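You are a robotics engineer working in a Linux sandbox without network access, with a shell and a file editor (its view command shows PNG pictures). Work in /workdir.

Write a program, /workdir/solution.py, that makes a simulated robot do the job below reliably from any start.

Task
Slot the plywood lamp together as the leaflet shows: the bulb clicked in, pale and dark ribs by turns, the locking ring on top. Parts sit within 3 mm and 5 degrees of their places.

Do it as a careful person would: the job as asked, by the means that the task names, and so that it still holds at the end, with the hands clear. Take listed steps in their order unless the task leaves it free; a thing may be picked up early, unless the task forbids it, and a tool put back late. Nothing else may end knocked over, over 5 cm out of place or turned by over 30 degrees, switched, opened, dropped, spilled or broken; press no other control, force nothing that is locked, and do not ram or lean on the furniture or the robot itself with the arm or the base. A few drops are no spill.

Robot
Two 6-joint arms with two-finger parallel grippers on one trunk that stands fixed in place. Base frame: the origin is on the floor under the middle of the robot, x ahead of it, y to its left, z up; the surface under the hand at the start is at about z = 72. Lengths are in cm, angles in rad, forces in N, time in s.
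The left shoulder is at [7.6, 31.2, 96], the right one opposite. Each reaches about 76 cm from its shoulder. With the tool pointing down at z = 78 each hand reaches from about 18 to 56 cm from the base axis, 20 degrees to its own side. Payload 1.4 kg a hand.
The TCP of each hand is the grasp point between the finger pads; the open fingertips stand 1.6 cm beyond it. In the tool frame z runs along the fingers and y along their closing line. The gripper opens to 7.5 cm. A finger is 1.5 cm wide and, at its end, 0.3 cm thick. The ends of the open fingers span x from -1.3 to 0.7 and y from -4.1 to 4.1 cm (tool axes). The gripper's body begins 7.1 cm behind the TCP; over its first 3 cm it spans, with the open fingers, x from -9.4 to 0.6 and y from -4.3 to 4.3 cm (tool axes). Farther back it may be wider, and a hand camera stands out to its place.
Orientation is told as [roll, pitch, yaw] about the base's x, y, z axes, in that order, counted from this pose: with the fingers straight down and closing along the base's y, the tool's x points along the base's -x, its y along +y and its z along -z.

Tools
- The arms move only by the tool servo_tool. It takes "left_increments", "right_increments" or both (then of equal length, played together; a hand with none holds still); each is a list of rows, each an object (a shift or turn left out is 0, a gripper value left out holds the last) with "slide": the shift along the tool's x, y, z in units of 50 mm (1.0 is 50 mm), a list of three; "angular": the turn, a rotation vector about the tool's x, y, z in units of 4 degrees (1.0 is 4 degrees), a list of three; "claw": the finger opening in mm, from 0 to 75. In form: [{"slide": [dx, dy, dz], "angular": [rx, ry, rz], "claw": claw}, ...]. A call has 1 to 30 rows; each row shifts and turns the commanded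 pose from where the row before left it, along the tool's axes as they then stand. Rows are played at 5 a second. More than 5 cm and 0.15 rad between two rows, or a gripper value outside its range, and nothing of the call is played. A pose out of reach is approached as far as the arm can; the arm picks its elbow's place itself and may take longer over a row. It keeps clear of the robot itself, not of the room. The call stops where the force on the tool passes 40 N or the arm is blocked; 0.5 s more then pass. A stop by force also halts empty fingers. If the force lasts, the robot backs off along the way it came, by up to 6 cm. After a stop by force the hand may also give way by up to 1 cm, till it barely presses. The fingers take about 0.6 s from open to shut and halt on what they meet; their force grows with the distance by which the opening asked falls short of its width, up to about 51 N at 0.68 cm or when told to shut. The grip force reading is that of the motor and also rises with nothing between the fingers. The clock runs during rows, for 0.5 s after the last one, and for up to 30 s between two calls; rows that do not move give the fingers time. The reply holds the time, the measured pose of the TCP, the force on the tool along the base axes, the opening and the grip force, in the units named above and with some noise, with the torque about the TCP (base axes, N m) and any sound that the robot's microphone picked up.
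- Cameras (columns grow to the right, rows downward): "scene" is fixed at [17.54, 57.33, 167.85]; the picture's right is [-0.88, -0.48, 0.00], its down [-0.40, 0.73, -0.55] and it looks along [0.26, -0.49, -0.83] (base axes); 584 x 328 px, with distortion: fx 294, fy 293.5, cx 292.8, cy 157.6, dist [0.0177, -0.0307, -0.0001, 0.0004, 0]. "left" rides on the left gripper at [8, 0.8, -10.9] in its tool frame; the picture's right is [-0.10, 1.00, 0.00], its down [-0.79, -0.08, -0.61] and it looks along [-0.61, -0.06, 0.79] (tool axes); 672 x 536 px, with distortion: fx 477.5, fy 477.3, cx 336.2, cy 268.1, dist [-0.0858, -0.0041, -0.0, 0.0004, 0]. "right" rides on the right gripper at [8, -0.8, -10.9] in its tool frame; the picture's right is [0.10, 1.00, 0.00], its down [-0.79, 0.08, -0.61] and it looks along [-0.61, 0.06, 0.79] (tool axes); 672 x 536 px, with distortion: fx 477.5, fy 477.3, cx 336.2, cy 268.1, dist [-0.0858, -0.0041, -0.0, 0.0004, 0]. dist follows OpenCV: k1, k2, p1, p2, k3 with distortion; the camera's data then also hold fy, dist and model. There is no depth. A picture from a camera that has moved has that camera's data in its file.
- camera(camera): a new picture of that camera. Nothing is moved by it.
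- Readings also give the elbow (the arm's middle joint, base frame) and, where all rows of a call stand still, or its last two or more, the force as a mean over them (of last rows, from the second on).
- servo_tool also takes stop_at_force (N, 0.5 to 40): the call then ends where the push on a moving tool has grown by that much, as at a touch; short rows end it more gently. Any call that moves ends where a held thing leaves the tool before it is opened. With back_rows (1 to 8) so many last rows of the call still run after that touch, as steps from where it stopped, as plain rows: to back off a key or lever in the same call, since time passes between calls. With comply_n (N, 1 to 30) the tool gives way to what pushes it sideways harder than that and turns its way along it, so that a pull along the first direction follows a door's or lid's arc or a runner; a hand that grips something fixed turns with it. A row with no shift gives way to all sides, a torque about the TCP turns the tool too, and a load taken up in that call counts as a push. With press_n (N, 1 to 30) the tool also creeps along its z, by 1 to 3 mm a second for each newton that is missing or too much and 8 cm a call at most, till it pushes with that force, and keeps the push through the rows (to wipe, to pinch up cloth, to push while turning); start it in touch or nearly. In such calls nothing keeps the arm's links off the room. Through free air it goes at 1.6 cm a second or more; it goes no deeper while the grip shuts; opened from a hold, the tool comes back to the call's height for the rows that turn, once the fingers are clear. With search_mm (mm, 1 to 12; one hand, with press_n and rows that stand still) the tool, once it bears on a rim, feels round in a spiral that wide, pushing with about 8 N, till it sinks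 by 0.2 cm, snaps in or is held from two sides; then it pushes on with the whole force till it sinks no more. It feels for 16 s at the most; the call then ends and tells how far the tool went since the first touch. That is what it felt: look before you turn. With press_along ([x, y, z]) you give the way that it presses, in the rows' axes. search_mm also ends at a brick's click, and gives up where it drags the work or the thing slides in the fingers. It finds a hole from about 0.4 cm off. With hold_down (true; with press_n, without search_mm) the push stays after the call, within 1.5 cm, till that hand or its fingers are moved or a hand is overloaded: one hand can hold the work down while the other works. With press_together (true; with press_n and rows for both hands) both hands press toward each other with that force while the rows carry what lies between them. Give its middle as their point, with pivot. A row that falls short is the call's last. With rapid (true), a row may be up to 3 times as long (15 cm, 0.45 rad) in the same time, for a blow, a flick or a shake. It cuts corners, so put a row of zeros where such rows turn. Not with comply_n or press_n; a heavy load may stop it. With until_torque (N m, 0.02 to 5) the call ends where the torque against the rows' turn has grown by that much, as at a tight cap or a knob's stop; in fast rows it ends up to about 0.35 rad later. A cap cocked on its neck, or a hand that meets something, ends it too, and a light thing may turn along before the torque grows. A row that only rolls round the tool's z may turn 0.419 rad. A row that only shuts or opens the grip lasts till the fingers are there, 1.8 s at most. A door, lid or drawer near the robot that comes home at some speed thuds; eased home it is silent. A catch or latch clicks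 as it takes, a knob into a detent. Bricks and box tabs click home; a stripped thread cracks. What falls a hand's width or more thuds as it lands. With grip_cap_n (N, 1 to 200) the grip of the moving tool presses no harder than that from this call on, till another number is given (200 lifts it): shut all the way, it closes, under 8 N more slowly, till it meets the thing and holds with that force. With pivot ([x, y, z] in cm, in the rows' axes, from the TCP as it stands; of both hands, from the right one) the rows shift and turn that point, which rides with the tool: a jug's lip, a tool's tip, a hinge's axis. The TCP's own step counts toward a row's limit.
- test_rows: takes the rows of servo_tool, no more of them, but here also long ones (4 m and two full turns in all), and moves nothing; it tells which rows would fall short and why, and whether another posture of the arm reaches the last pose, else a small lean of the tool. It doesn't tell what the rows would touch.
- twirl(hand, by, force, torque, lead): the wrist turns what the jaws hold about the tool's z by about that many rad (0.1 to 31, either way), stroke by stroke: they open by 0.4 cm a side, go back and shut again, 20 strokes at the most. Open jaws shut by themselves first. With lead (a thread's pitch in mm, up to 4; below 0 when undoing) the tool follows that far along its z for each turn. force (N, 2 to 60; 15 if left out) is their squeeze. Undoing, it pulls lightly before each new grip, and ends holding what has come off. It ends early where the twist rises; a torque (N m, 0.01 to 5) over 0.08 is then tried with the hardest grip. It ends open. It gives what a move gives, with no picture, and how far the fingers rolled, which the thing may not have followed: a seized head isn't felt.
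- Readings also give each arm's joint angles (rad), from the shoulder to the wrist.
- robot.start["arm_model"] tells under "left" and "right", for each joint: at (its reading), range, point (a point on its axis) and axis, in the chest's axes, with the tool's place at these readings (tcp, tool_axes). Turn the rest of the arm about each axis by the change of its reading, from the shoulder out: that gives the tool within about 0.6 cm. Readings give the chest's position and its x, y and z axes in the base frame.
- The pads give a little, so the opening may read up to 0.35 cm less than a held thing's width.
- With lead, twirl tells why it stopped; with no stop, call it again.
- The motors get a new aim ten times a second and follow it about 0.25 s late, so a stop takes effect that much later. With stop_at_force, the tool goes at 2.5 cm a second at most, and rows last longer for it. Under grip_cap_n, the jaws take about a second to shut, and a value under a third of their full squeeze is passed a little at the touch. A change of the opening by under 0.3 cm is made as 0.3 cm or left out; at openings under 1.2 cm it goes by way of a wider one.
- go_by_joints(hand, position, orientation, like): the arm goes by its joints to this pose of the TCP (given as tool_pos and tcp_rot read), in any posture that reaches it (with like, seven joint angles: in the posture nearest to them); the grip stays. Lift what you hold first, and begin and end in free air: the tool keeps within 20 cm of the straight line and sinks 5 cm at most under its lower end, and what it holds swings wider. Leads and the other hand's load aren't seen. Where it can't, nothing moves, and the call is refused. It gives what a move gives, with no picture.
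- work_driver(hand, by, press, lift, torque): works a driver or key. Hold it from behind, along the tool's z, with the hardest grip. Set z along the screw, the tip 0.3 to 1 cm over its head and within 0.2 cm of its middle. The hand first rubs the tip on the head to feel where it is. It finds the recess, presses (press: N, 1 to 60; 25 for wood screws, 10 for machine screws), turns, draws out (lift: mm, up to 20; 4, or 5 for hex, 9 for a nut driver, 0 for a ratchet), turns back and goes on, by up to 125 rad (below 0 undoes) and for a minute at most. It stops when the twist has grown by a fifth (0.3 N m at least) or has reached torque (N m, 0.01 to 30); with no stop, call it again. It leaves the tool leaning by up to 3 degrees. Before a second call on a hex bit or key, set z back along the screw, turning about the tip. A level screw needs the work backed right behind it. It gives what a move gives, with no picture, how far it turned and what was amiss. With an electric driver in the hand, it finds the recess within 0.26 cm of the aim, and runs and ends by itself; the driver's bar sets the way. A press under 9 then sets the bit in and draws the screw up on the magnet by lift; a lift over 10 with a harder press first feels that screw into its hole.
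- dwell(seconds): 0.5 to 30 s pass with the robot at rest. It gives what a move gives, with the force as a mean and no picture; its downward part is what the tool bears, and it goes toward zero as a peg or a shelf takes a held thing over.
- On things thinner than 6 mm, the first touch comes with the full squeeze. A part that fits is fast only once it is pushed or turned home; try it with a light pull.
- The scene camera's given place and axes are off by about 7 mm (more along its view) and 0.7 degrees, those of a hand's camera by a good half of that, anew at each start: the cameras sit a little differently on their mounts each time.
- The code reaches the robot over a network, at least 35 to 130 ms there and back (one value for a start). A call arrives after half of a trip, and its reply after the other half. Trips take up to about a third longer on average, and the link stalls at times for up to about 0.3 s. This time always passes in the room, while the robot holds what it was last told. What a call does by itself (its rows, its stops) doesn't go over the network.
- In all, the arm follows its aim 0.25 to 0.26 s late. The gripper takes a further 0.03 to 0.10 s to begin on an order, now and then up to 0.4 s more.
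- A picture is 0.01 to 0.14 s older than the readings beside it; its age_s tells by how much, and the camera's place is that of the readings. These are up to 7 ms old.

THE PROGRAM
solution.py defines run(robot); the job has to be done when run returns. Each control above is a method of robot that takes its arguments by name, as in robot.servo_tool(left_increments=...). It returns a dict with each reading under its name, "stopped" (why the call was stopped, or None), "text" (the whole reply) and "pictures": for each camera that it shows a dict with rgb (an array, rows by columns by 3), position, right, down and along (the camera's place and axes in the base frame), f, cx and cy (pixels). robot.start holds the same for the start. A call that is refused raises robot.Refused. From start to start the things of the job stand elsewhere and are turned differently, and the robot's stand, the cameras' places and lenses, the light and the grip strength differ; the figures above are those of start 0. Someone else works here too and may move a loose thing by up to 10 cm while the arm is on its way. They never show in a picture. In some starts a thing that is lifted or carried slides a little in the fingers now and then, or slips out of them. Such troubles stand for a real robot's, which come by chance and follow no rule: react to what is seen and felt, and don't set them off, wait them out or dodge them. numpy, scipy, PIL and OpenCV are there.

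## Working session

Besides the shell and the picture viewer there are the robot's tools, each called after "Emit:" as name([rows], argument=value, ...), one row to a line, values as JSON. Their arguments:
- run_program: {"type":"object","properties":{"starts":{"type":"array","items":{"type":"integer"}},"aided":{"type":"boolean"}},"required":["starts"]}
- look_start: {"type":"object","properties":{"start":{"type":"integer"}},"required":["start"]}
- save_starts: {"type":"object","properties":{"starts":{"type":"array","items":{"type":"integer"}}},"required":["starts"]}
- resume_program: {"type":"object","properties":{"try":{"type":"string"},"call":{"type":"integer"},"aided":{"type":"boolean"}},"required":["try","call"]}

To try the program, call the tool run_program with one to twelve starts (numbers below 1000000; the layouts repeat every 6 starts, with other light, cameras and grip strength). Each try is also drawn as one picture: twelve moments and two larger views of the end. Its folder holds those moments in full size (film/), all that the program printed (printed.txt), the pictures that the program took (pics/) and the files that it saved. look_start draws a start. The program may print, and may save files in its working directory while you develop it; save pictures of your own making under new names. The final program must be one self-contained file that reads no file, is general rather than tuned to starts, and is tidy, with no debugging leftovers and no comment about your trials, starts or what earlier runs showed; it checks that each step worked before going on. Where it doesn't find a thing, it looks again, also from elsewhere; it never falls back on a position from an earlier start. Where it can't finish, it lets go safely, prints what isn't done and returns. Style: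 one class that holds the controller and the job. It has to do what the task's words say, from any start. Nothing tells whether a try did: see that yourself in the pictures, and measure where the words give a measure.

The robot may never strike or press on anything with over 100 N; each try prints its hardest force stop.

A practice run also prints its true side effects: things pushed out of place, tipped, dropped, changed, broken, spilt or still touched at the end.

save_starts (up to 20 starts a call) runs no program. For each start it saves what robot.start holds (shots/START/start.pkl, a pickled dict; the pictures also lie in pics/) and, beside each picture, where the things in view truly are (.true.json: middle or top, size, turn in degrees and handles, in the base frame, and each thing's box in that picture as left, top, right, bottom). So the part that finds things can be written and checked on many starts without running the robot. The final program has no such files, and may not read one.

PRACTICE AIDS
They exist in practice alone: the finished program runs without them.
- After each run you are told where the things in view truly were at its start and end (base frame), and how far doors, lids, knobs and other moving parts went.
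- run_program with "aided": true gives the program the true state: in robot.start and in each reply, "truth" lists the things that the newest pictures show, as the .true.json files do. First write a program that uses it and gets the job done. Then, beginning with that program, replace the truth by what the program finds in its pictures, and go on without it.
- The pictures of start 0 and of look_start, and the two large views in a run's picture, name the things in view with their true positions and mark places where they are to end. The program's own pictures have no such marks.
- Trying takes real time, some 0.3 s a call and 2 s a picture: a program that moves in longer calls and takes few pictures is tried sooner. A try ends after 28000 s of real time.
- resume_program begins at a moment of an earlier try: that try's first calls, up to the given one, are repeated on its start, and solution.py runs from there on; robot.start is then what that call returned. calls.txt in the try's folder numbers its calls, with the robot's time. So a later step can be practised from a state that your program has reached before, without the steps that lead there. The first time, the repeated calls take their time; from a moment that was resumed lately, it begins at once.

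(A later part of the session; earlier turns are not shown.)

Emit:
run_program(starts=[31,32,33,34,35,36,37,38,39,40,41,42], aided=false)

```text
start 31: the program ran to its end; ended at 1176 s after 787 calls; force stops 0; side effects: none; picture: runs/029_start31/film.png
truly, at the start (base frame, cm): lamp foot middle [42.8, -1.0, 73.2], turned -86.0 degrees; diffuser tube middle [62.9, -3.8, 80.0], turned -103.0 degrees; notched wheel middle [34.6, -29.9, 73.7], turned -59.0 degrees; pale rib middle [53.6, 30.5, 81.9], turned -156.0 degrees; pale rib middle [55.1, 27.2, 81.9], turned -156.0 degrees; pale rib middle [56.6, 23.9, 81.9], turned -156.0 degrees; pale rib middle [58.1, 20.6, 81.9], turned -156.0 degrees; pale rib middle [59.6, 17.4, 81.9], turned -156.0 degrees; pale rib middle [61.0, 14.1, 81.9], turned -156.0 degrees; dark rib middle [51.0, -25.6, 81.9], turned -179.0 degrees; dark rib middle [51.1, -29.2, 81.9], turned -179.0 degrees; dark rib middle [51.2, -32.8, 81.9], turned -179.0 degrees; dark rib middle [51.3, -36.4, 81.9], turned -179.0 degrees; dark rib middle [51.3, -40.0, 81.9], turned -179.0 degrees; dark rib middle [51.4, -43.6, 81.9], turned -179.0 degrees; locking ring middle [37.2, 22.1, 73.3], turned -102.0 degrees
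truly, at the end (base frame, cm): lamp foot middle [44.4, -1.6, 73.2], turned -89.0 degrees; diffuser tube middle [44.4, -1.6, 81.0], turned -106.0 degrees; notched wheel middle [44.4, -1.6, 89.9], turned -30.0 degrees; pale rib middle [44.3, 6.1, 82.4], turned 90.0 degrees; pale rib middle [51.1, 2.3, 82.5], turned 30.0 degrees; pale rib middle [51.2, -5.4, 82.4], turned -30.0 degrees; pale rib middle [44.5, -9.3, 82.4], turned -89.0 degrees; pale rib middle [37.7, 2.2, 82.4], turned 150.0 degrees; dark rib middle [36.7, -1.7, 82.4], turned -180.0 degrees; dark rib middle [40.5, 5.0, 82.4], turned 120.0 degrees; dark rib middle [48.2, 5.1, 82.4], turned 60.0 degrees; dark rib middle [52.2, -1.5, 82.4], turned 0.0 degrees; dark rib middle [48.4, -8.3, 82.4], turned -60.0 degrees; locking ring middle [44.5, -1.6, 90.5], turned -67.0 degrees; rib block middle [51.2, -34.4, 72.9], turned -89.0 degrees; ring rest middle [37.2, 22.1, 72.5], turned -102.0 degrees
The lamp is built.

start 32: the program ran to its end; ended at 1153 s after 798 calls; force stops 0; side effects: none; picture: runs/029_start32/film.png
truly, at the start (base frame, cm): lamp foot middle [43.5, -2.8, 73.2], turned -83.0 degrees; diffuser tube middle [58.9, -13.8, 80.0], turned -105.0 degrees; notched wheel middle [37.0, -30.2, 73.7], turned -76.0 degrees; pale rib middle [52.9, 31.2, 81.9], turned -161.0 degrees; pale rib middle [54.1, 27.8, 81.9], turned -161.0 degrees; pale rib middle [55.3, 24.4, 81.9], turned -161.0 degrees; pale rib middle [56.5, 20.9, 81.9], turned -161.0 degrees; pale rib middle [57.6, 17.5, 81.9], turned -161.0 degrees; pale rib middle [58.8, 14.1, 81.9], turned -161.0 degrees; dark rib middle [50.6, -27.1, 81.9], turned -162.0 degrees; dark rib middle [51.7, -30.5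, 81.9], turned -162.0 degrees; dark rib middle [52.8, -33.9, 81.9], turned -162.0 degrees; dark rib middle [53.9, -37.3, 81.9], turned -162.0 degrees; dark rib middle [55.0, -40.8, 81.9], turned -162.0 degrees; dark rib middle [56.1, -44.2, 81.9], turned -162.0 degrees; locking ring middle [37.5, 23.8, 73.3], turned -94.0 degrees
truly, at the end (base frame, cm): lamp foot middle [44.3, -3.5, 73.2], turned -85.0 degrees; diffuser tube middle [44.3, -3.5, 81.0], turned -104.0 degrees; notched wheel middle [44.3, -3.5, 89.9], turned -56.0 degrees; pale rib middle [43.6, 4.2, 82.4], turned 94.0 degrees; pale rib middle [50.6, 0.9, 82.5], turned 35.0 degrees; pale rib middle [51.2, -6.8, 82.5], turned -25.0 degrees; pale rib middle [44.9, -11.2, 82.4], turned -85.0 degrees; dark rib middle [47.6, 3.5, 82.5], turned 64.0 degrees; dark rib middle [52.0, -2.9, 82.4], turned 5.0 degrees; dark rib middle [48.7, -9.8, 82.4], turned -55.0 degrees; dark rib middle [41.0, -10.5, 82.4], turned -115.0 degrees; locking ring middle [44.3, -3.4, 90.5], turned -26.0 degrees; ring rest middle [37.4, 23.8, 72.5], turned -94.0 degrees; rib block middle [53.8, -35.2, 72.9], turned -72.0 degrees; rib block middle [55.9, 23.3, 72.9], turned -72.0 degrees
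The lamp is built.

start 33: the program ran to its end; ended at 1098 s after 781 calls; force stops 0; side effects: none; picture: runs/029_start33/film.png
truly, at the start (base frame, cm): lamp foot middle [39.6, -4.5, 73.2], turned -92.0 degrees; diffuser tube middle [56.6, -9.0, 80.0], turned -60.0 degrees; notched wheel middle [37.9, -30.1, 73.7], turned -91.0 degrees; pale rib middle [53.7, 33.8, 81.9], turned 175.0 degrees; pale rib middle [53.5, 30.3, 81.9], turned 175.0 degrees; pale rib middle [53.2, 26.7, 81.9], turned 175.0 degrees; pale rib middle [52.9, 23.1, 81.9], turned 175.0 degrees; pale rib middle [52.6, 19.5, 81.9], turned 175.0 degrees; pale rib middle [52.3, 15.9, 81.9], turned 175.0 degrees; dark rib middle [49.7, -20.3, 81.9], turned -175.0 degrees; dark rib middle [50.0, -23.9, 81.9], turned -175.0 degrees; dark rib middle [50.3, -27.5, 81.9], turned -175.0 degrees; dark rib middle [50.7, -31.1, 81.9], turned -175.0 degrees; dark rib middle [51.0, -34.7, 81.9], turned -175.0 degrees; dark rib middle [51.4, -38.2, 81.9], turned -175.0 degrees; locking ring middle [38.2, 24.6, 73.3], turned -91.0 degrees
truly, at the end (base frame, cm): lamp foot middle [41.5, -5.5, 73.2], turned -95.0 degrees; diffuser tube middle [41.4, -5.6, 81.0], turned -35.0 degrees; notched wheel middle [41.5, -5.6, 89.9], turned -65.0 degrees; pale rib middle [42.1, 2.2, 82.4], turned 85.0 degrees; pale rib middle [48.5, -2.3, 82.5], turned 25.0 degrees; pale rib middle [47.8, -10.0, 82.5], turned -35.0 degrees; pale rib middle [40.8, -13.2, 82.5], turned -95.0 degrees; pale rib middle [34.5, -8.8, 82.4], turned -155.0 degrees; pale rib middle [35.1, -1.1, 82.4], turned 145.0 degrees; dark rib middle [33.8, -4.9, 82.4], turned 175.0 degrees; dark rib middle [38.2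, 1.4, 82.4], turned 115.0 degrees; dark rib middle [45.9, 0.8, 82.5], turned 55.0 degrees; dark rib middle [49.1, -6.2, 82.5], turned -5.0 degrees; dark rib middle [44.7, -12.6, 82.5], turned -65.0 degrees; dark rib middle [37.1, -11.9, 82.4], turned -125.0 degrees; locking ring middle [41.5, -5.5, 90.5], turned -34.0 degrees
The lamp is built.

start 34: the program ran to its end; ended at 1051 s after 755 calls; force stops 0; side effects: none; picture: runs/029_start34/film.png
truly, at the start (base frame, cm): lamp foot middle [43.3, -3.1, 73.2], turned -104.0 degrees; diffuser tube middle [61.4, -14.8, 80.0], turned -124.0 degrees; notched wheel middle [35.2, -29.4, 73.7], turned -87.0 degrees; pale rib middle [52.7, 33.1, 81.9], turned -171.0 degrees; pale rib middle [53.3, 29.6, 81.9], turned -171.0 degrees; pale rib middle [53.8, 26.0, 81.9], turned -171.0 degrees; pale rib middle [54.4, 22.5, 81.9], turned -171.0 degrees; pale rib middle [55.0, 18.9, 81.9], turned -171.0 degrees; pale rib middle [55.6, 15.4, 81.9], turned -171.0 degrees; dark rib middle [50.1, -24.8, 81.9], turned -177.0 degrees; dark rib middle [50.3, -28.4, 81.9], turned -177.0 degrees; dark rib middle [50.5, -32.0, 81.9], turned -177.0 degrees; dark rib middle [50.6, -35.6, 81.9], turned -177.0 degrees; dark rib middle [50.8, -39.1, 81.9], turned -177.0 degrees; dark rib middle [51.0, -42.7, 81.9], turned -177.0 degrees; locking ring middle [35.8, 20.5, 73.3], turned -83.0 degrees
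truly, at the end (base frame, cm): lamp foot middle [45.1, -4.5, 73.2], turned -107.0 degrees; diffuser tube middle [45.1, -4.4, 81.0], turned -83.0 degrees; notched wheel middle [45.2, -4.5, 89.9], turned -49.0 degrees; pale rib middle [47.5, 2.9, 82.5], turned 72.0 degrees; pale rib middle [52.7, -2.8, 82.5], turned 12.0 degrees; pale rib middle [50.3, -10.2, 82.4], turned -48.0 degrees; pale rib middle [42.8, -11.8, 82.4], turned -107.0 degrees; pale rib middle [37.6, -6.1, 82.4], turned -168.0 degrees; pale rib middle [40.0, 1.3, 82.4], turned 132.0 degrees; dark rib middle [37.8, -2.1, 82.4], turned 162.0 degrees; dark rib middle [43.5, 3.1, 82.4], turned 102.0 degrees; dark rib middle [50.9, 0.7, 82.5], turned 42.0 degrees; dark rib middle [52.5, -6.8, 82.4], turned -18.0 degrees; dark rib middle [46.8, -12.0, 82.4], turned -77.0 degrees; dark rib middle [39.4, -9.7, 82.4], turned -138.0 degrees; locking ring middle [45.2, -4.4, 90.5], turned -7.0 degrees
The lamp is built.

start 35: the program ran to its end; ended at 1047 s after 729 calls; force stops 0; side effects: none; picture: runs/029_start35/film.png
truly, at the start (base frame, cm): lamp foot middle [41.2, -2.1, 73.2], turned -101.0 degrees; diffuser tube middle [59.6, -2.8, 80.0], turned -73.0 degrees; notched wheel middle [38.5, -34.1, 73.7], turned -84.0 degrees; pale rib middle [54.3, 34.9, 81.9], turned -179.0 degrees; pale rib middle [54.4, 31.3, 81.9], turned -179.0 degrees; pale rib middle [54.5, 27.7, 81.9], turned -179.0 degrees; pale rib middle [54.6, 24.1, 81.9], turned -179.0 degrees; pale rib middle [54.7, 20.5, 81.9], turned -179.0 degrees; pale rib middle [54.8, 16.9, 81.9], turned -179.0 degrees; dark rib middle [50.0, -24.3, 81.9], turned -180.0 degrees; dark rib middle [50.0, -27.9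, 81.9], turned -180.0 degrees; dark rib middle [50.1, -31.5, 81.9], turned -180.0 degrees; dark rib middle [50.1, -35.1, 81.9], turned -180.0 degrees; dark rib middle [50.1, -38.7, 81.9], turned -180.0 degrees; dark rib middle [50.1, -42.3, 81.9], turned -180.0 degrees; locking ring middle [39.9, 22.3, 73.3], turned -78.0 degrees
truly, at the end (base frame, cm): lamp foot middle [43.1, -2.5, 73.2], turned -104.0 degrees; notched wheel middle [43.1, -2.5, 89.9], turned -45.0 degrees; pale rib middle [48.6, -7.9, 82.4], turned -44.0 degrees; pale rib middle [41.2, -10.0, 82.4], turned -104.0 degrees; pale rib middle [35.7, -4.6, 82.5], turned -164.0 degrees; pale rib middle [37.5, 2.9, 82.4], turned 135.0 degrees; dark rib middle [35.6, -0.6, 82.4], turned 165.0 degrees; dark rib middle [41.0, 4.9, 82.4], turned 105.0 degrees; dark rib middle [48.5, 3.0, 82.5], turned 45.0 degrees; dark rib middle [45.2, -10.0, 82.4], turned -74.0 degrees; dark rib middle [37.7, -8.1, 82.5], turned -134.0 degrees; locking ring middle [43.1, -2.4, 90.5], turned -42.0 degrees; rib block middle [50.3, -33.1, 72.9], turned -90.0 degrees; ring rest middle [39.9, 22.3, 72.5], turned -78.0 degrees; rib block middle [54.6, 26.1, 72.9], turned -88.0 degrees
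The lamp is built.

start 36: the program ran to its end; ended at 1073 s after 759 calls; force stops 0; side effects: none; picture: runs/029_start36/film.png
truly, at the start (base frame, cm): lamp foot middle [43.8, -4.6, 73.2], turned -92.0 degrees; diffuser tube middle [62.9, -6.5, 80.0], turned -101.0 degrees; notched wheel middle [36.1, -30.0, 73.7], turned -76.0 degrees; pale rib middle [56.8, 34.2, 81.9], turned 167.0 degrees; pale rib middle [56.0, 30.7, 81.9], turned 167.0 degrees; pale rib middle [55.1, 27.2, 81.9], turned 167.0 degrees; pale rib middle [54.3, 23.7, 81.9], turned 167.0 degrees; pale rib middle [53.5, 20.2, 81.9], turned 167.0 degrees; pale rib middle [52.7, 16.7, 81.9], turned 167.0 degrees; dark rib middle [51.6, -22.4, 81.9], turned -172.0 degrees; dark rib middle [52.1, -25.9, 81.9], turned -172.0 degrees; dark rib middle [52.7, -29.5, 81.9], turned -172.0 degrees; dark rib middle [53.2, -33.1, 81.9], turned -172.0 degrees; dark rib middle [53.7, -36.6, 81.9], turned -172.0 degrees; dark rib middle [54.2, -40.2, 81.9], turned -172.0 degrees; locking ring middle [34.5, 20.8, 73.3], turned -83.0 degrees
truly, at the end (base frame, cm): lamp foot middle [45.3, -5.4, 73.2], turned -94.0 degrees; diffuser tube middle [45.2, -5.4, 81.0], turned -103.0 degrees; notched wheel middle [45.3, -5.5, 89.9], turned -34.0 degrees; pale rib middle [45.8, 2.3, 82.4], turned 86.0 degrees; pale rib middle [52.2, -2.0, 82.4], turned 26.0 degrees; pale rib middle [51.7, -9.7, 82.5], turned -34.0 degrees; pale rib middle [44.7, -13.1, 82.4], turned -94.0 degrees; pale rib middle [38.3, -8.8, 82.4], turned -154.0 degrees; pale rib middle [38.8, -1.1, 82.4], turned 146.0 degrees; dark rib middle [37.6, -4.9, 82.4], turned 176.0 degrees; dark rib middle [41.9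, 1.5, 82.4], turned 116.0 degrees; dark rib middle [49.6, 1.0, 82.5], turned 56.0 degrees; dark rib middle [53.0, -5.9, 82.4], turned -4.0 degrees; dark rib middle [48.7, -12.4, 82.5], turned -64.0 degrees; dark rib middle [41.0, -11.8, 82.4], turned -124.0 degrees; locking ring middle [45.3, -5.4, 90.5], turned -24.0 degrees
The lamp is built.

start 37: the program ran to its end; ended at 1044 s after 730 calls; force stops 0; side effects: none; picture: runs/029_start37/film.png
truly, at the start (base frame, cm): lamp foot middle [42.8, -1.0, 73.2], turned -86.0 degrees; diffuser tube middle [62.9, -3.8, 80.0], turned -103.0 degrees; notched wheel middle [34.6, -29.9, 73.7], turned -59.0 degrees; pale rib middle [53.6, 30.5, 81.9], turned -156.0 degrees; pale rib middle [55.1, 27.2, 81.9], turned -156.0 degrees; pale rib middle [56.6, 23.9, 81.9], turned -156.0 degrees; pale rib middle [58.1, 20.6, 81.9], turned -156.0 degrees; pale rib middle [59.6, 17.4, 81.9], turned -156.0 degrees; pale rib middle [61.0, 14.1, 81.9], turned -156.0 degrees; dark rib middle [51.0, -25.6, 81.9], turned -179.0 degrees; dark rib middle [51.1, -29.2, 81.9], turned -179.0 degrees; dark rib middle [51.2, -32.8, 81.9], turned -179.0 degrees; dark rib middle [51.3, -36.4, 81.9], turned -179.0 degrees; dark rib middle [51.3, -40.0, 81.9], turned -179.0 degrees; dark rib middle [51.4, -43.6, 81.9], turned -179.0 degrees; locking ring middle [37.2, 22.1, 73.3], turned -102.0 degrees
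truly, at the end (base frame, cm): lamp foot middle [44.5, -1.8, 73.2], turned -89.0 degrees; diffuser tube middle [44.5, -1.8, 81.0], turned -104.0 degrees; notched wheel middle [44.5, -1.8, 89.9], turned -30.0 degrees; pale rib middle [44.4, 5.9, 82.4], turned 91.0 degrees; pale rib middle [51.2, 2.1, 82.5], turned 30.0 degrees; pale rib middle [51.2, -5.6, 82.4], turned -29.0 degrees; pale rib middle [44.6, -9.5, 82.4], turned -89.0 degrees; pale rib middle [37.9, -5.8, 82.4], turned -149.0 degrees; pale rib middle [37.7, 2.0, 82.5], turned 151.0 degrees; dark rib middle [36.8, -1.9, 82.5], turned -180.0 degrees; dark rib middle [40.5, 4.8, 82.4], turned 121.0 degrees; dark rib middle [48.3, 4.9, 82.4], turned 60.0 degrees; dark rib middle [52.2, -1.7, 82.4], turned 1.0 degrees; dark rib middle [48.4, -8.5, 82.4], turned -59.0 degrees; dark rib middle [40.7, -8.6, 82.5], turned -118.0 degrees; locking ring middle [44.5, -1.7, 90.5], turned -66.0 degrees
The lamp is built.

start 38: the program ran to its end; ended at 1025 s after 719 calls; force stops 0; side effects: none; picture: runs/029_start38/film.png
truly, at the start (base frame, cm): lamp foot middle [43.5, -2.8, 73.2], turned -83.0 degrees; diffuser tube middle [58.9, -13.8, 80.0], turned -105.0 degrees; notched wheel middle [37.0, -30.2, 73.7], turned -76.0 degrees; pale rib middle [52.9, 31.2, 81.9], turned -161.0 degrees; pale rib middle [54.1, 27.8, 81.9], turned -161.0 degrees; pale rib middle [55.3, 24.4, 81.9], turned -161.0 degrees; pale rib middle [56.5, 20.9, 81.9], turned -161.0 degrees; pale rib middle [57.6, 17.5, 81.9], turned -161.0 degrees; pale rib middle [58.8, 14.1, 81.9], turned -161.0 degrees; dark rib middle [50.6, -27.1, 81.9], turned -162.0 degrees; dark rib middle [51.7, -30.5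, 81.9], turned -162.0 degrees; dark rib middle [52.8, -33.9, 81.9], turned -162.0 degrees; dark rib middle [53.9, -37.3, 81.9], turned -162.0 degrees; dark rib middle [55.0, -40.8, 81.9], turned -162.0 degrees; dark rib middle [56.1, -44.2, 81.9], turned -162.0 degrees; locking ring middle [37.5, 23.8, 73.3], turned -94.0 degrees
truly, at the end (base frame, cm): lamp foot middle [44.9, -3.5, 73.2], turned -86.0 degrees; diffuser tube middle [44.9, -3.5, 81.0], turned -100.0 degrees; notched wheel middle [44.9, -3.5, 89.9], turned -57.0 degrees; pale rib middle [44.4, 4.2, 82.5], turned 94.0 degrees; pale rib middle [51.3, 0.7, 82.5], turned 34.0 degrees; pale rib middle [51.8, -7.0, 82.5], turned -26.0 degrees; pale rib middle [45.3, -11.2, 82.4], turned -86.0 degrees; pale rib middle [38.4, -7.7, 82.5], turned -147.0 degrees; pale rib middle [38.0, -0.1, 82.5], turned 153.0 degrees; dark rib middle [37.2, -4.0, 82.5], turned -177.0 degrees; dark rib middle [40.6, 3.0, 82.5], turned 123.0 degrees; dark rib middle [48.4, 3.4, 82.5], turned 63.0 degrees; dark rib middle [52.6, -3.1, 82.5], turned 4.0 degrees; dark rib middle [49.1, -9.9, 82.5], turned -56.0 degrees; dark rib middle [41.4, -10.4, 82.5], turned -115.0 degrees; locking ring middle [44.8, -3.4, 90.5], turned -29.0 degrees
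The lamp is built.

start 39: the program ran to its end; ended at 1109 s after 756 calls; force stops 0; side effects: none; picture: runs/029_start39/film.png
truly, at the start (base frame, cm): lamp foot middle [39.6, -4.5, 73.2], turned -92.0 degrees; diffuser tube middle [56.7, -9.0, 80.0], turned -60.0 degrees; notched wheel middle [37.9, -30.1, 73.7], turned -91.0 degrees; pale rib middle [53.7, 33.9, 81.9], turned 175.0 degrees; pale rib middle [53.4, 30.3, 81.9], turned 175.0 degrees; pale rib middle [53.1, 26.7, 81.9], turned 175.0 degrees; pale rib middle [52.9, 23.1, 81.9], turned 175.0 degrees; pale rib middle [52.6, 19.5, 81.9], turned 175.0 degrees; pale rib middle [52.3, 15.9, 81.9], turned 175.0 degrees; dark rib middle [49.7, -20.3, 81.9], turned -175.0 degrees; dark rib middle [50.0, -23.9, 81.9], turned -175.0 degrees; dark rib middle [50.4, -27.5, 81.9], turned -175.0 degrees; dark rib middle [50.7, -31.1, 81.9], turned -175.0 degrees; dark rib middle [51.0, -34.6, 81.9], turned -175.0 degrees; dark rib middle [51.4, -38.2, 81.9], turned -175.0 degrees; locking ring middle [38.1, 24.6, 73.3], turned -91.0 degrees
truly, at the end (base frame, cm): lamp foot middle [41.3, -5.6, 73.2], turned -95.0 degrees; diffuser tube middle [41.3, -5.7, 81.0], turned -35.0 degrees; notched wheel middle [41.3, -5.7, 89.9], turned -66.0 degrees; pale rib middle [42.0, 2.1, 82.4], turned 85.0 degrees; pale rib middle [48.3, -2.4, 82.5], turned 25.0 degrees; pale rib middle [47.6, -10.1, 82.5], turned -35.0 degrees; pale rib middle [40.6, -13.3, 82.4], turned -95.0 degrees; pale rib middle [34.3, -8.9, 82.4], turned -155.0 degrees; pale rib middle [35.0, -1.2, 82.4], turned 145.0 degrees; dark rib middle [33.6, -4.9, 82.4], turned 175.0 degrees; dark rib middle [38.1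, 1.4, 82.4], turned 115.0 degrees; dark rib middle [45.8, 0.7, 82.4], turned 55.0 degrees; dark rib middle [49.0, -6.4, 82.5], turned -5.0 degrees; dark rib middle [44.5, -12.7, 82.5], turned -65.0 degrees; dark rib middle [36.9, -12.0, 82.4], turned -124.0 degrees; locking ring middle [41.2, -5.6, 90.5], turned -34.0 degrees
The lamp is built.

start 40: the program ran to its end; ended at 1084 s after 753 calls; force stops 0; side effects: none; picture: runs/029_start40/film.png
truly, at the start (base frame, cm): lamp foot middle [43.3, -3.1, 73.2], turned -104.0 degrees; diffuser tube middle [61.4, -14.8, 80.0], turned -124.0 degrees; notched wheel middle [35.2, -29.4, 73.7], turned -87.0 degrees; pale rib middle [52.7, 33.1, 81.9], turned -171.0 degrees; pale rib middle [53.3, 29.6, 81.9], turned -171.0 degrees; pale rib middle [53.8, 26.0, 81.9], turned -171.0 degrees; pale rib middle [54.4, 22.5, 81.9], turned -171.0 degrees; pale rib middle [55.0, 18.9, 81.9], turned -171.0 degrees; pale rib middle [55.6, 15.4, 81.9], turned -171.0 degrees; dark rib middle [50.1, -24.8, 81.9], turned -177.0 degrees; dark rib middle [50.3, -28.4, 81.9], turned -177.0 degrees; dark rib middle [50.5, -32.0, 81.9], turned -177.0 degrees; dark rib middle [50.6, -35.6, 81.9], turned -177.0 degrees; dark rib middle [50.8, -39.1, 81.9], turned -177.0 degrees; dark rib middle [51.0, -42.7, 81.9], turned -177.0 degrees; locking ring middle [35.8, 20.5, 73.3], turned -83.0 degrees
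truly, at the end (base frame, cm): lamp foot middle [44.6, -4.3, 73.2], turned -107.0 degrees; diffuser tube middle [44.6, -4.2, 81.0], turned -84.0 degrees; notched wheel middle [44.6, -4.3, 89.9], turned -48.0 degrees; pale rib middle [46.9, 3.1, 82.4], turned 73.0 degrees; pale rib middle [52.1, -2.6, 82.5], turned 12.0 degrees; pale rib middle [49.8, -9.9, 82.5], turned -48.0 degrees; pale rib middle [42.3, -11.6, 82.4], turned -107.0 degrees; pale rib middle [37.0, -5.9, 82.5], turned -168.0 degrees; pale rib middle [39.4, 1.5, 82.5], turned 132.0 degrees; dark rib middle [37.2, -1.9, 82.5], turned 162.0 degrees; dark rib middle [42.9, 3.3, 82.4], turned 102.0 degrees; dark rib middle [50.3, 0.9, 82.5], turned 42.0 degrees; dark rib middle [51.9, -6.6, 82.5], turned -17.0 degrees; dark rib middle [46.2, -11.8, 82.5], turned -78.0 degrees; dark rib middle [38.9, -9.5, 82.4], turned -136.0 degrees; locking ring middle [44.6, -4.2, 90.5], turned -38.0 degrees
The lamp is built.

start 41: the program ran to its end; ended at 1102 s after 781 calls; force stops 0; side effects: none; picture: runs/029_start41/film.png
truly, at the start (base frame, cm): lamp foot middle [41.2, -2.1, 73.2], turned -101.0 degrees; diffuser tube middle [59.6, -2.8, 80.0], turned -73.0 degrees; notched wheel middle [38.5, -34.1, 73.7], turned -84.0 degrees; pale rib middle [54.3, 34.9, 81.9], turned -179.0 degrees; pale rib middle [54.4, 31.3, 81.9], turned -179.0 degrees; pale rib middle [54.5, 27.7, 81.9], turned -179.0 degrees; pale rib middle [54.6, 24.1, 81.9], turned -179.0 degrees; pale rib middle [54.7, 20.5, 81.9], turned -179.0 degrees; pale rib middle [54.8, 16.9, 81.9], turned -179.0 degrees; dark rib middle [50.0, -24.3, 81.9], turned -180.0 degrees; dark rib middle [50.0, -27.9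, 81.9], turned -180.0 degrees; dark rib middle [50.1, -31.5, 81.9], turned -180.0 degrees; dark rib middle [50.1, -35.1, 81.9], turned -180.0 degrees; dark rib middle [50.1, -38.7, 81.9], turned -180.0 degrees; dark rib middle [50.1, -42.3, 81.9], turned -180.0 degrees; locking ring middle [39.9, 22.3, 73.3], turned -78.0 degrees
truly, at the end (base frame, cm): lamp foot middle [42.8, -2.5, 73.2], turned -103.0 degrees; diffuser tube middle [42.8, -2.5, 81.0], turned -58.0 degrees; notched wheel middle [42.8, -2.6, 89.9], turned -44.0 degrees; pale rib middle [44.6, 5.1, 82.4], turned 76.0 degrees; pale rib middle [50.2, -0.4, 82.5], turned 16.0 degrees; pale rib middle [48.3, -7.9, 82.5], turned -44.0 degrees; pale rib middle [40.9, -10.0, 82.5], turned -104.0 degrees; pale rib middle [35.4, -4.7, 82.4], turned -164.0 degrees; pale rib middle [37.2, 2.9, 82.4], turned 136.0 degrees; dark rib middle [35.3, -0.7, 82.4], turned 166.0 degrees; dark rib middle [40.6, 5.0, 82.4], turned 106.0 degrees; dark rib middle [48.2, 3.0, 82.5], turned 46.0 degrees; dark rib middle [50.3, -4.4, 82.5], turned -14.0 degrees; dark rib middle [44.9, -9.9, 82.5], turned -74.0 degrees; dark rib middle [37.4, -8.1, 82.4], turned -134.0 degrees; locking ring middle [42.8, -2.5, 90.5], turned -50.0 degrees
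The lamp is built.

start 42: the program ran to its end; ended at 1206 s after 906 calls; force stops 0; side effects: none; picture: runs/029_start42/film.png
truly, at the start (base frame, cm): lamp foot middle [43.8, -4.6, 73.2], turned -92.0 degrees; diffuser tube middle [62.9, -6.5, 80.0], turned -101.0 degrees; notched wheel middle [36.1, -30.0, 73.7], turned -76.0 degrees; pale rib middle [56.8, 34.2, 81.9], turned 167.0 degrees; pale rib middle [55.9, 30.7, 81.9], turned 167.0 degrees; pale rib middle [55.1, 27.2, 81.9], turned 167.0 degrees; pale rib middle [54.3, 23.7, 81.9], turned 167.0 degrees; pale rib middle [53.5, 20.2, 81.9], turned 167.0 degrees; pale rib middle [52.7, 16.7, 81.9], turned 167.0 degrees; dark rib middle [51.6, -22.4, 81.9], turned -172.0 degrees; dark rib middle [52.2, -25.9, 81.9], turned -172.0 degrees; dark rib middle [52.7, -29.5, 81.9], turned -172.0 degrees; dark rib middle [53.2, -33.0, 81.9], turned -172.0 degrees; dark rib middle [53.7, -36.6, 81.9], turned -172.0 degrees; dark rib middle [54.2, -40.2, 81.9], turned -172.0 degrees; locking ring middle [34.5, 20.9, 73.3], turned -83.0 degrees
truly, at the end (base frame, cm): lamp foot middle [45.3, -5.6, 73.2], turned -95.0 degrees; diffuser tube middle [45.3, -5.6, 81.0], turned -105.0 degrees; notched wheel middle [45.3, -5.6, 89.9], turned -35.0 degrees; pale rib middle [46.0, 2.1, 82.4], turned 85.0 degrees; pale rib middle [52.3, -2.3, 82.4], turned 25.0 degrees; pale rib middle [51.6, -10.0, 82.5], turned -36.0 degrees; pale rib middle [44.6, -13.3, 82.5], turned -95.0 degrees; pale rib middle [38.3, -8.8, 82.4], turned -155.0 degrees; pale rib middle [38.9, -1.1, 82.4], turned 145.0 degrees; dark rib middle [37.5, -4.9, 82.4], turned 175.0 degrees; dark rib middle [42.0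, 1.4, 82.4], turned 115.0 degrees; dark rib middle [49.7, 0.8, 82.5], turned 55.0 degrees; dark rib middle [53.0, -6.2, 82.4], turned -5.0 degrees; dark rib middle [48.6, -12.6, 82.5], turned -65.0 degrees; dark rib middle [40.7, -12.2, 83.8], turned -124.0 degrees; locking ring middle [45.3, -5.6, 91.2], turned -24.0 degrees
ring: the left hand did not get to its goal (out of reach)
ring: the ring is not to be found
ring: the ring is not to be found
ring: the ring is not to be found
ring: the ring is not to be found
Not done: ring.
```

```bash
cd /workdir; python3 dev/rep.py 029 | grep -vE "^  rib [0-9]+ +(4[0-9]|5[0-4]) g o s T m 3 sl 0.[0-4]|^   +None|findin  35|^  (bulb|tube|wheel|ring).* (3[0-9]|4[0-5]) g o s T? m [23] sl 0.[0-4]" | cut -c1-260; wc dev/p*.py
```

```text
029_start31
  tube 4  87 g o s FFT m 4 sl 0.3 sh 0.89 z 16.49  [ 0.06 -0.07 -0.13 -0.24 -0.24 -0. ]
  rib 8   55 g o s FT m 4 sl 0.1 sh 0.55 z -0.01 -0.0 -0.5 -0.5 
029_start32
  tube 4  83 g o s FFT m 4 sl 0.2 sh 0.78 z 16.75  [ 0.05 -0.09 -0.11 -0.29 -0.35 -0. ]
  rib 2   72 g o s FFT m 5 sl 0.2 sh 0.64 z -0.01 0.5 -0.1 1.8 1.3 0.1 
  rib 3   43 g o s T m 3 sl 1.3 sh 0.69 z -0.02 0.1 0.6 1.1 
  rib 9   44 g o s T m 3 sl 0.7 sh 0.67 z -0.16 -0.5 -1.2 -0.5 
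  ring 1  31 g o s  m 2 sl 0.5 sh 0.98 z 19.47  [ 0.06 0.04 -0.04 0.41 0.05 0. ]
029_start33
  tube 4  63 g o s FT m 3 sl 0.1 sh 0.78 z 16.62  [ 0.01 -0.14 -0.12 -0.25 -0.17 -0. ]
  rib 3   43 g o s T m 3 sl 0.9 sh 0.69 z 0.05 1.1 0.5 0.9 
  rib 5   47 g o s T m 3 sl 0.9 sh 0.69 z 0.04 -0.2 -0.2 1.6 1.3 0.7 
  rib 6   68 g o s FT m 4 sl 0.1 sh 0.68 z 0.06 0.7 -0.2 2.5 1.7 0.7 
  rib 12  55 g o s T m 3 sl 0.1 sh 0.68 z -0.05 -0.4 -0.9 -5.3 -3.8 -0.8 
029_start34
  rib 4   45 g o s T m 3 sl 1.1 sh 0.66 z 0.02 0.8 1.5 1.5 1.3 
  rib 8   58 g o s T m 5 sl 0.2 sh 0.62 z -0.01 0.3 2.6 -0.1 -0.1 1.6 1.5 0.6  NONE
  rib 12  55 g o s T m 3 sl 0.1 sh 0.65 z 0.06 -0.4 0.3 -5.1 -4.1 -1.0 
029_start35
  rib 12  57 g o s T m 3 sl 0.1 sh 0.70 z -0.10 0.0 -0.7 -4.6 -3.8 -2.9 -0.0 
029_start36
  rib 1   56 g o s T m 3 sl 0.2 sh 0.67 z -0.01 -0.1 -0.1 3.7 2.0 0.0 
  rib 2   45 g o s T m 3 sl 1.2 sh 0.70 z 0.01 -0.0 -0.0 1.8 1.1 
  rib 9   44 g o s T m 3 sl 1.0 sh 0.64 z 0.12 0.4 0.5 0.1 
  rib 12  56 g o s T m 3 sl 0.5 sh 0.61 z 0.18 -0.5 -1.5 -4.5 -3.5 -0.5 
029_start37
  rib 12  55 g o s T m 3 sl 0.2 sh 0.66 z -0.11 -0.1 -0.8 -4.4 -2.4 -0.7 
029_start38
029_start39
  rib 1   57 g o s T m 3 sl 0.1 sh 0.69 z 0.00 0.4 -0.2 3.9 3.2 1.1 
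  rib 8   52 g o s T m 3 sl 1.1 sh 0.64 z 0.01 -0.1 -0.6 0.7 
  rib 12  55 g o s T m 3 sl 0.1 sh 0.67 z -0.13 -0.3 -0.2 -4.0 -4.5 -1.1 
029_start40
  tube 4  62 g o s FT m 3 sl 0.1 sh 0.82 z 16.57  [-0.05 -0.06 -0.09 -0.47 -0.08 -0. ]
  rib 1   42 g o s T m 3 sl 0.8 sh 0.76 z 0.02 0.2 -1.1 0.8 
  rib 2   46 g o s T m 3 sl 0.9 sh 0.67 z 0.01 0.8 1.3 2.7 1.3 
  rib 5   45 g o s T m 3 sl 0.5 sh 0.68 z 0.02 1.1 1.4 1.4 0.9 
  rib 6   51 g o s T m 3 sl 1.0 sh 0.70 z 0.02 0.8 0.4 -0.5 
  rib 8   48 g o s T m 3 sl 0.7 sh 0.65 z -0.11 0.1 -0.0 -1.4 -1.4 -0.4 
  ring 1  31 g o s  m 2 sl 0.8 sh 0.97 z 20.10  [-0.04 -0.04 0.15 0.13 -0.09 0. ]
029_start41
  tube 4  40 g o s T m 2 sl 0.5 sh 0.83 z 17.40  [ 0.03 -0.19 -0.13 -0.46 -0.43 -0. ]
  rib 2   55 g xo s T m 3 sl 0.2 sh 0.63 z -0.00 0.2 0.4 0.3 
  rib 3   62 g xo s T m 3 sl 0.1 sh 0.63 z 0.00 0.3 0.5 -0.6 
  rib 11  64 g o s T m 7 sl 0.2 sh 0.54 z -0.08 -0.2 -0.2 -0.5 1.8 -0.2 -1.4 -1.4 -1.2  NONE
  rib 12  59 g o s T m 3 sl 0.2 sh 0.65 z -0.09 -1.1 -2.4 -3.5 -3.8 -1.9 -1.6 -0.3 
029_start42
  rib 5   57 g o s FT m 4 sl 0.1 sh 0.65 z 0.00 0.9 0.5 2.8 1.2 
  ring 1  None g o s  m 2 sl 0.3 sh 0.92 z 19.00  [ 0.03 -0.33 1.25 -2.96 0.11 0. ] TROUBLE UNREACH
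  ring 1  None g  s  m 0    TROUBLE SWEEP
  ring 1  None g  s  m 0    TROUBLE SWEEP
  ring 1  None g  s  m 0    TROUBLE SWEEP
  ring 1  None g  s  m 0    TROUBLE SWEEP
  161   757  5925 dev/p1_geom.py
  197  1344 10456 dev/p2_vision.py
  287  2233 16564 dev/p3_parts.py
  242  1433 12766 dev/p4_ctl.py
  572  3778 31885 dev/p5_job.py
 1459  9545 77596 total
```

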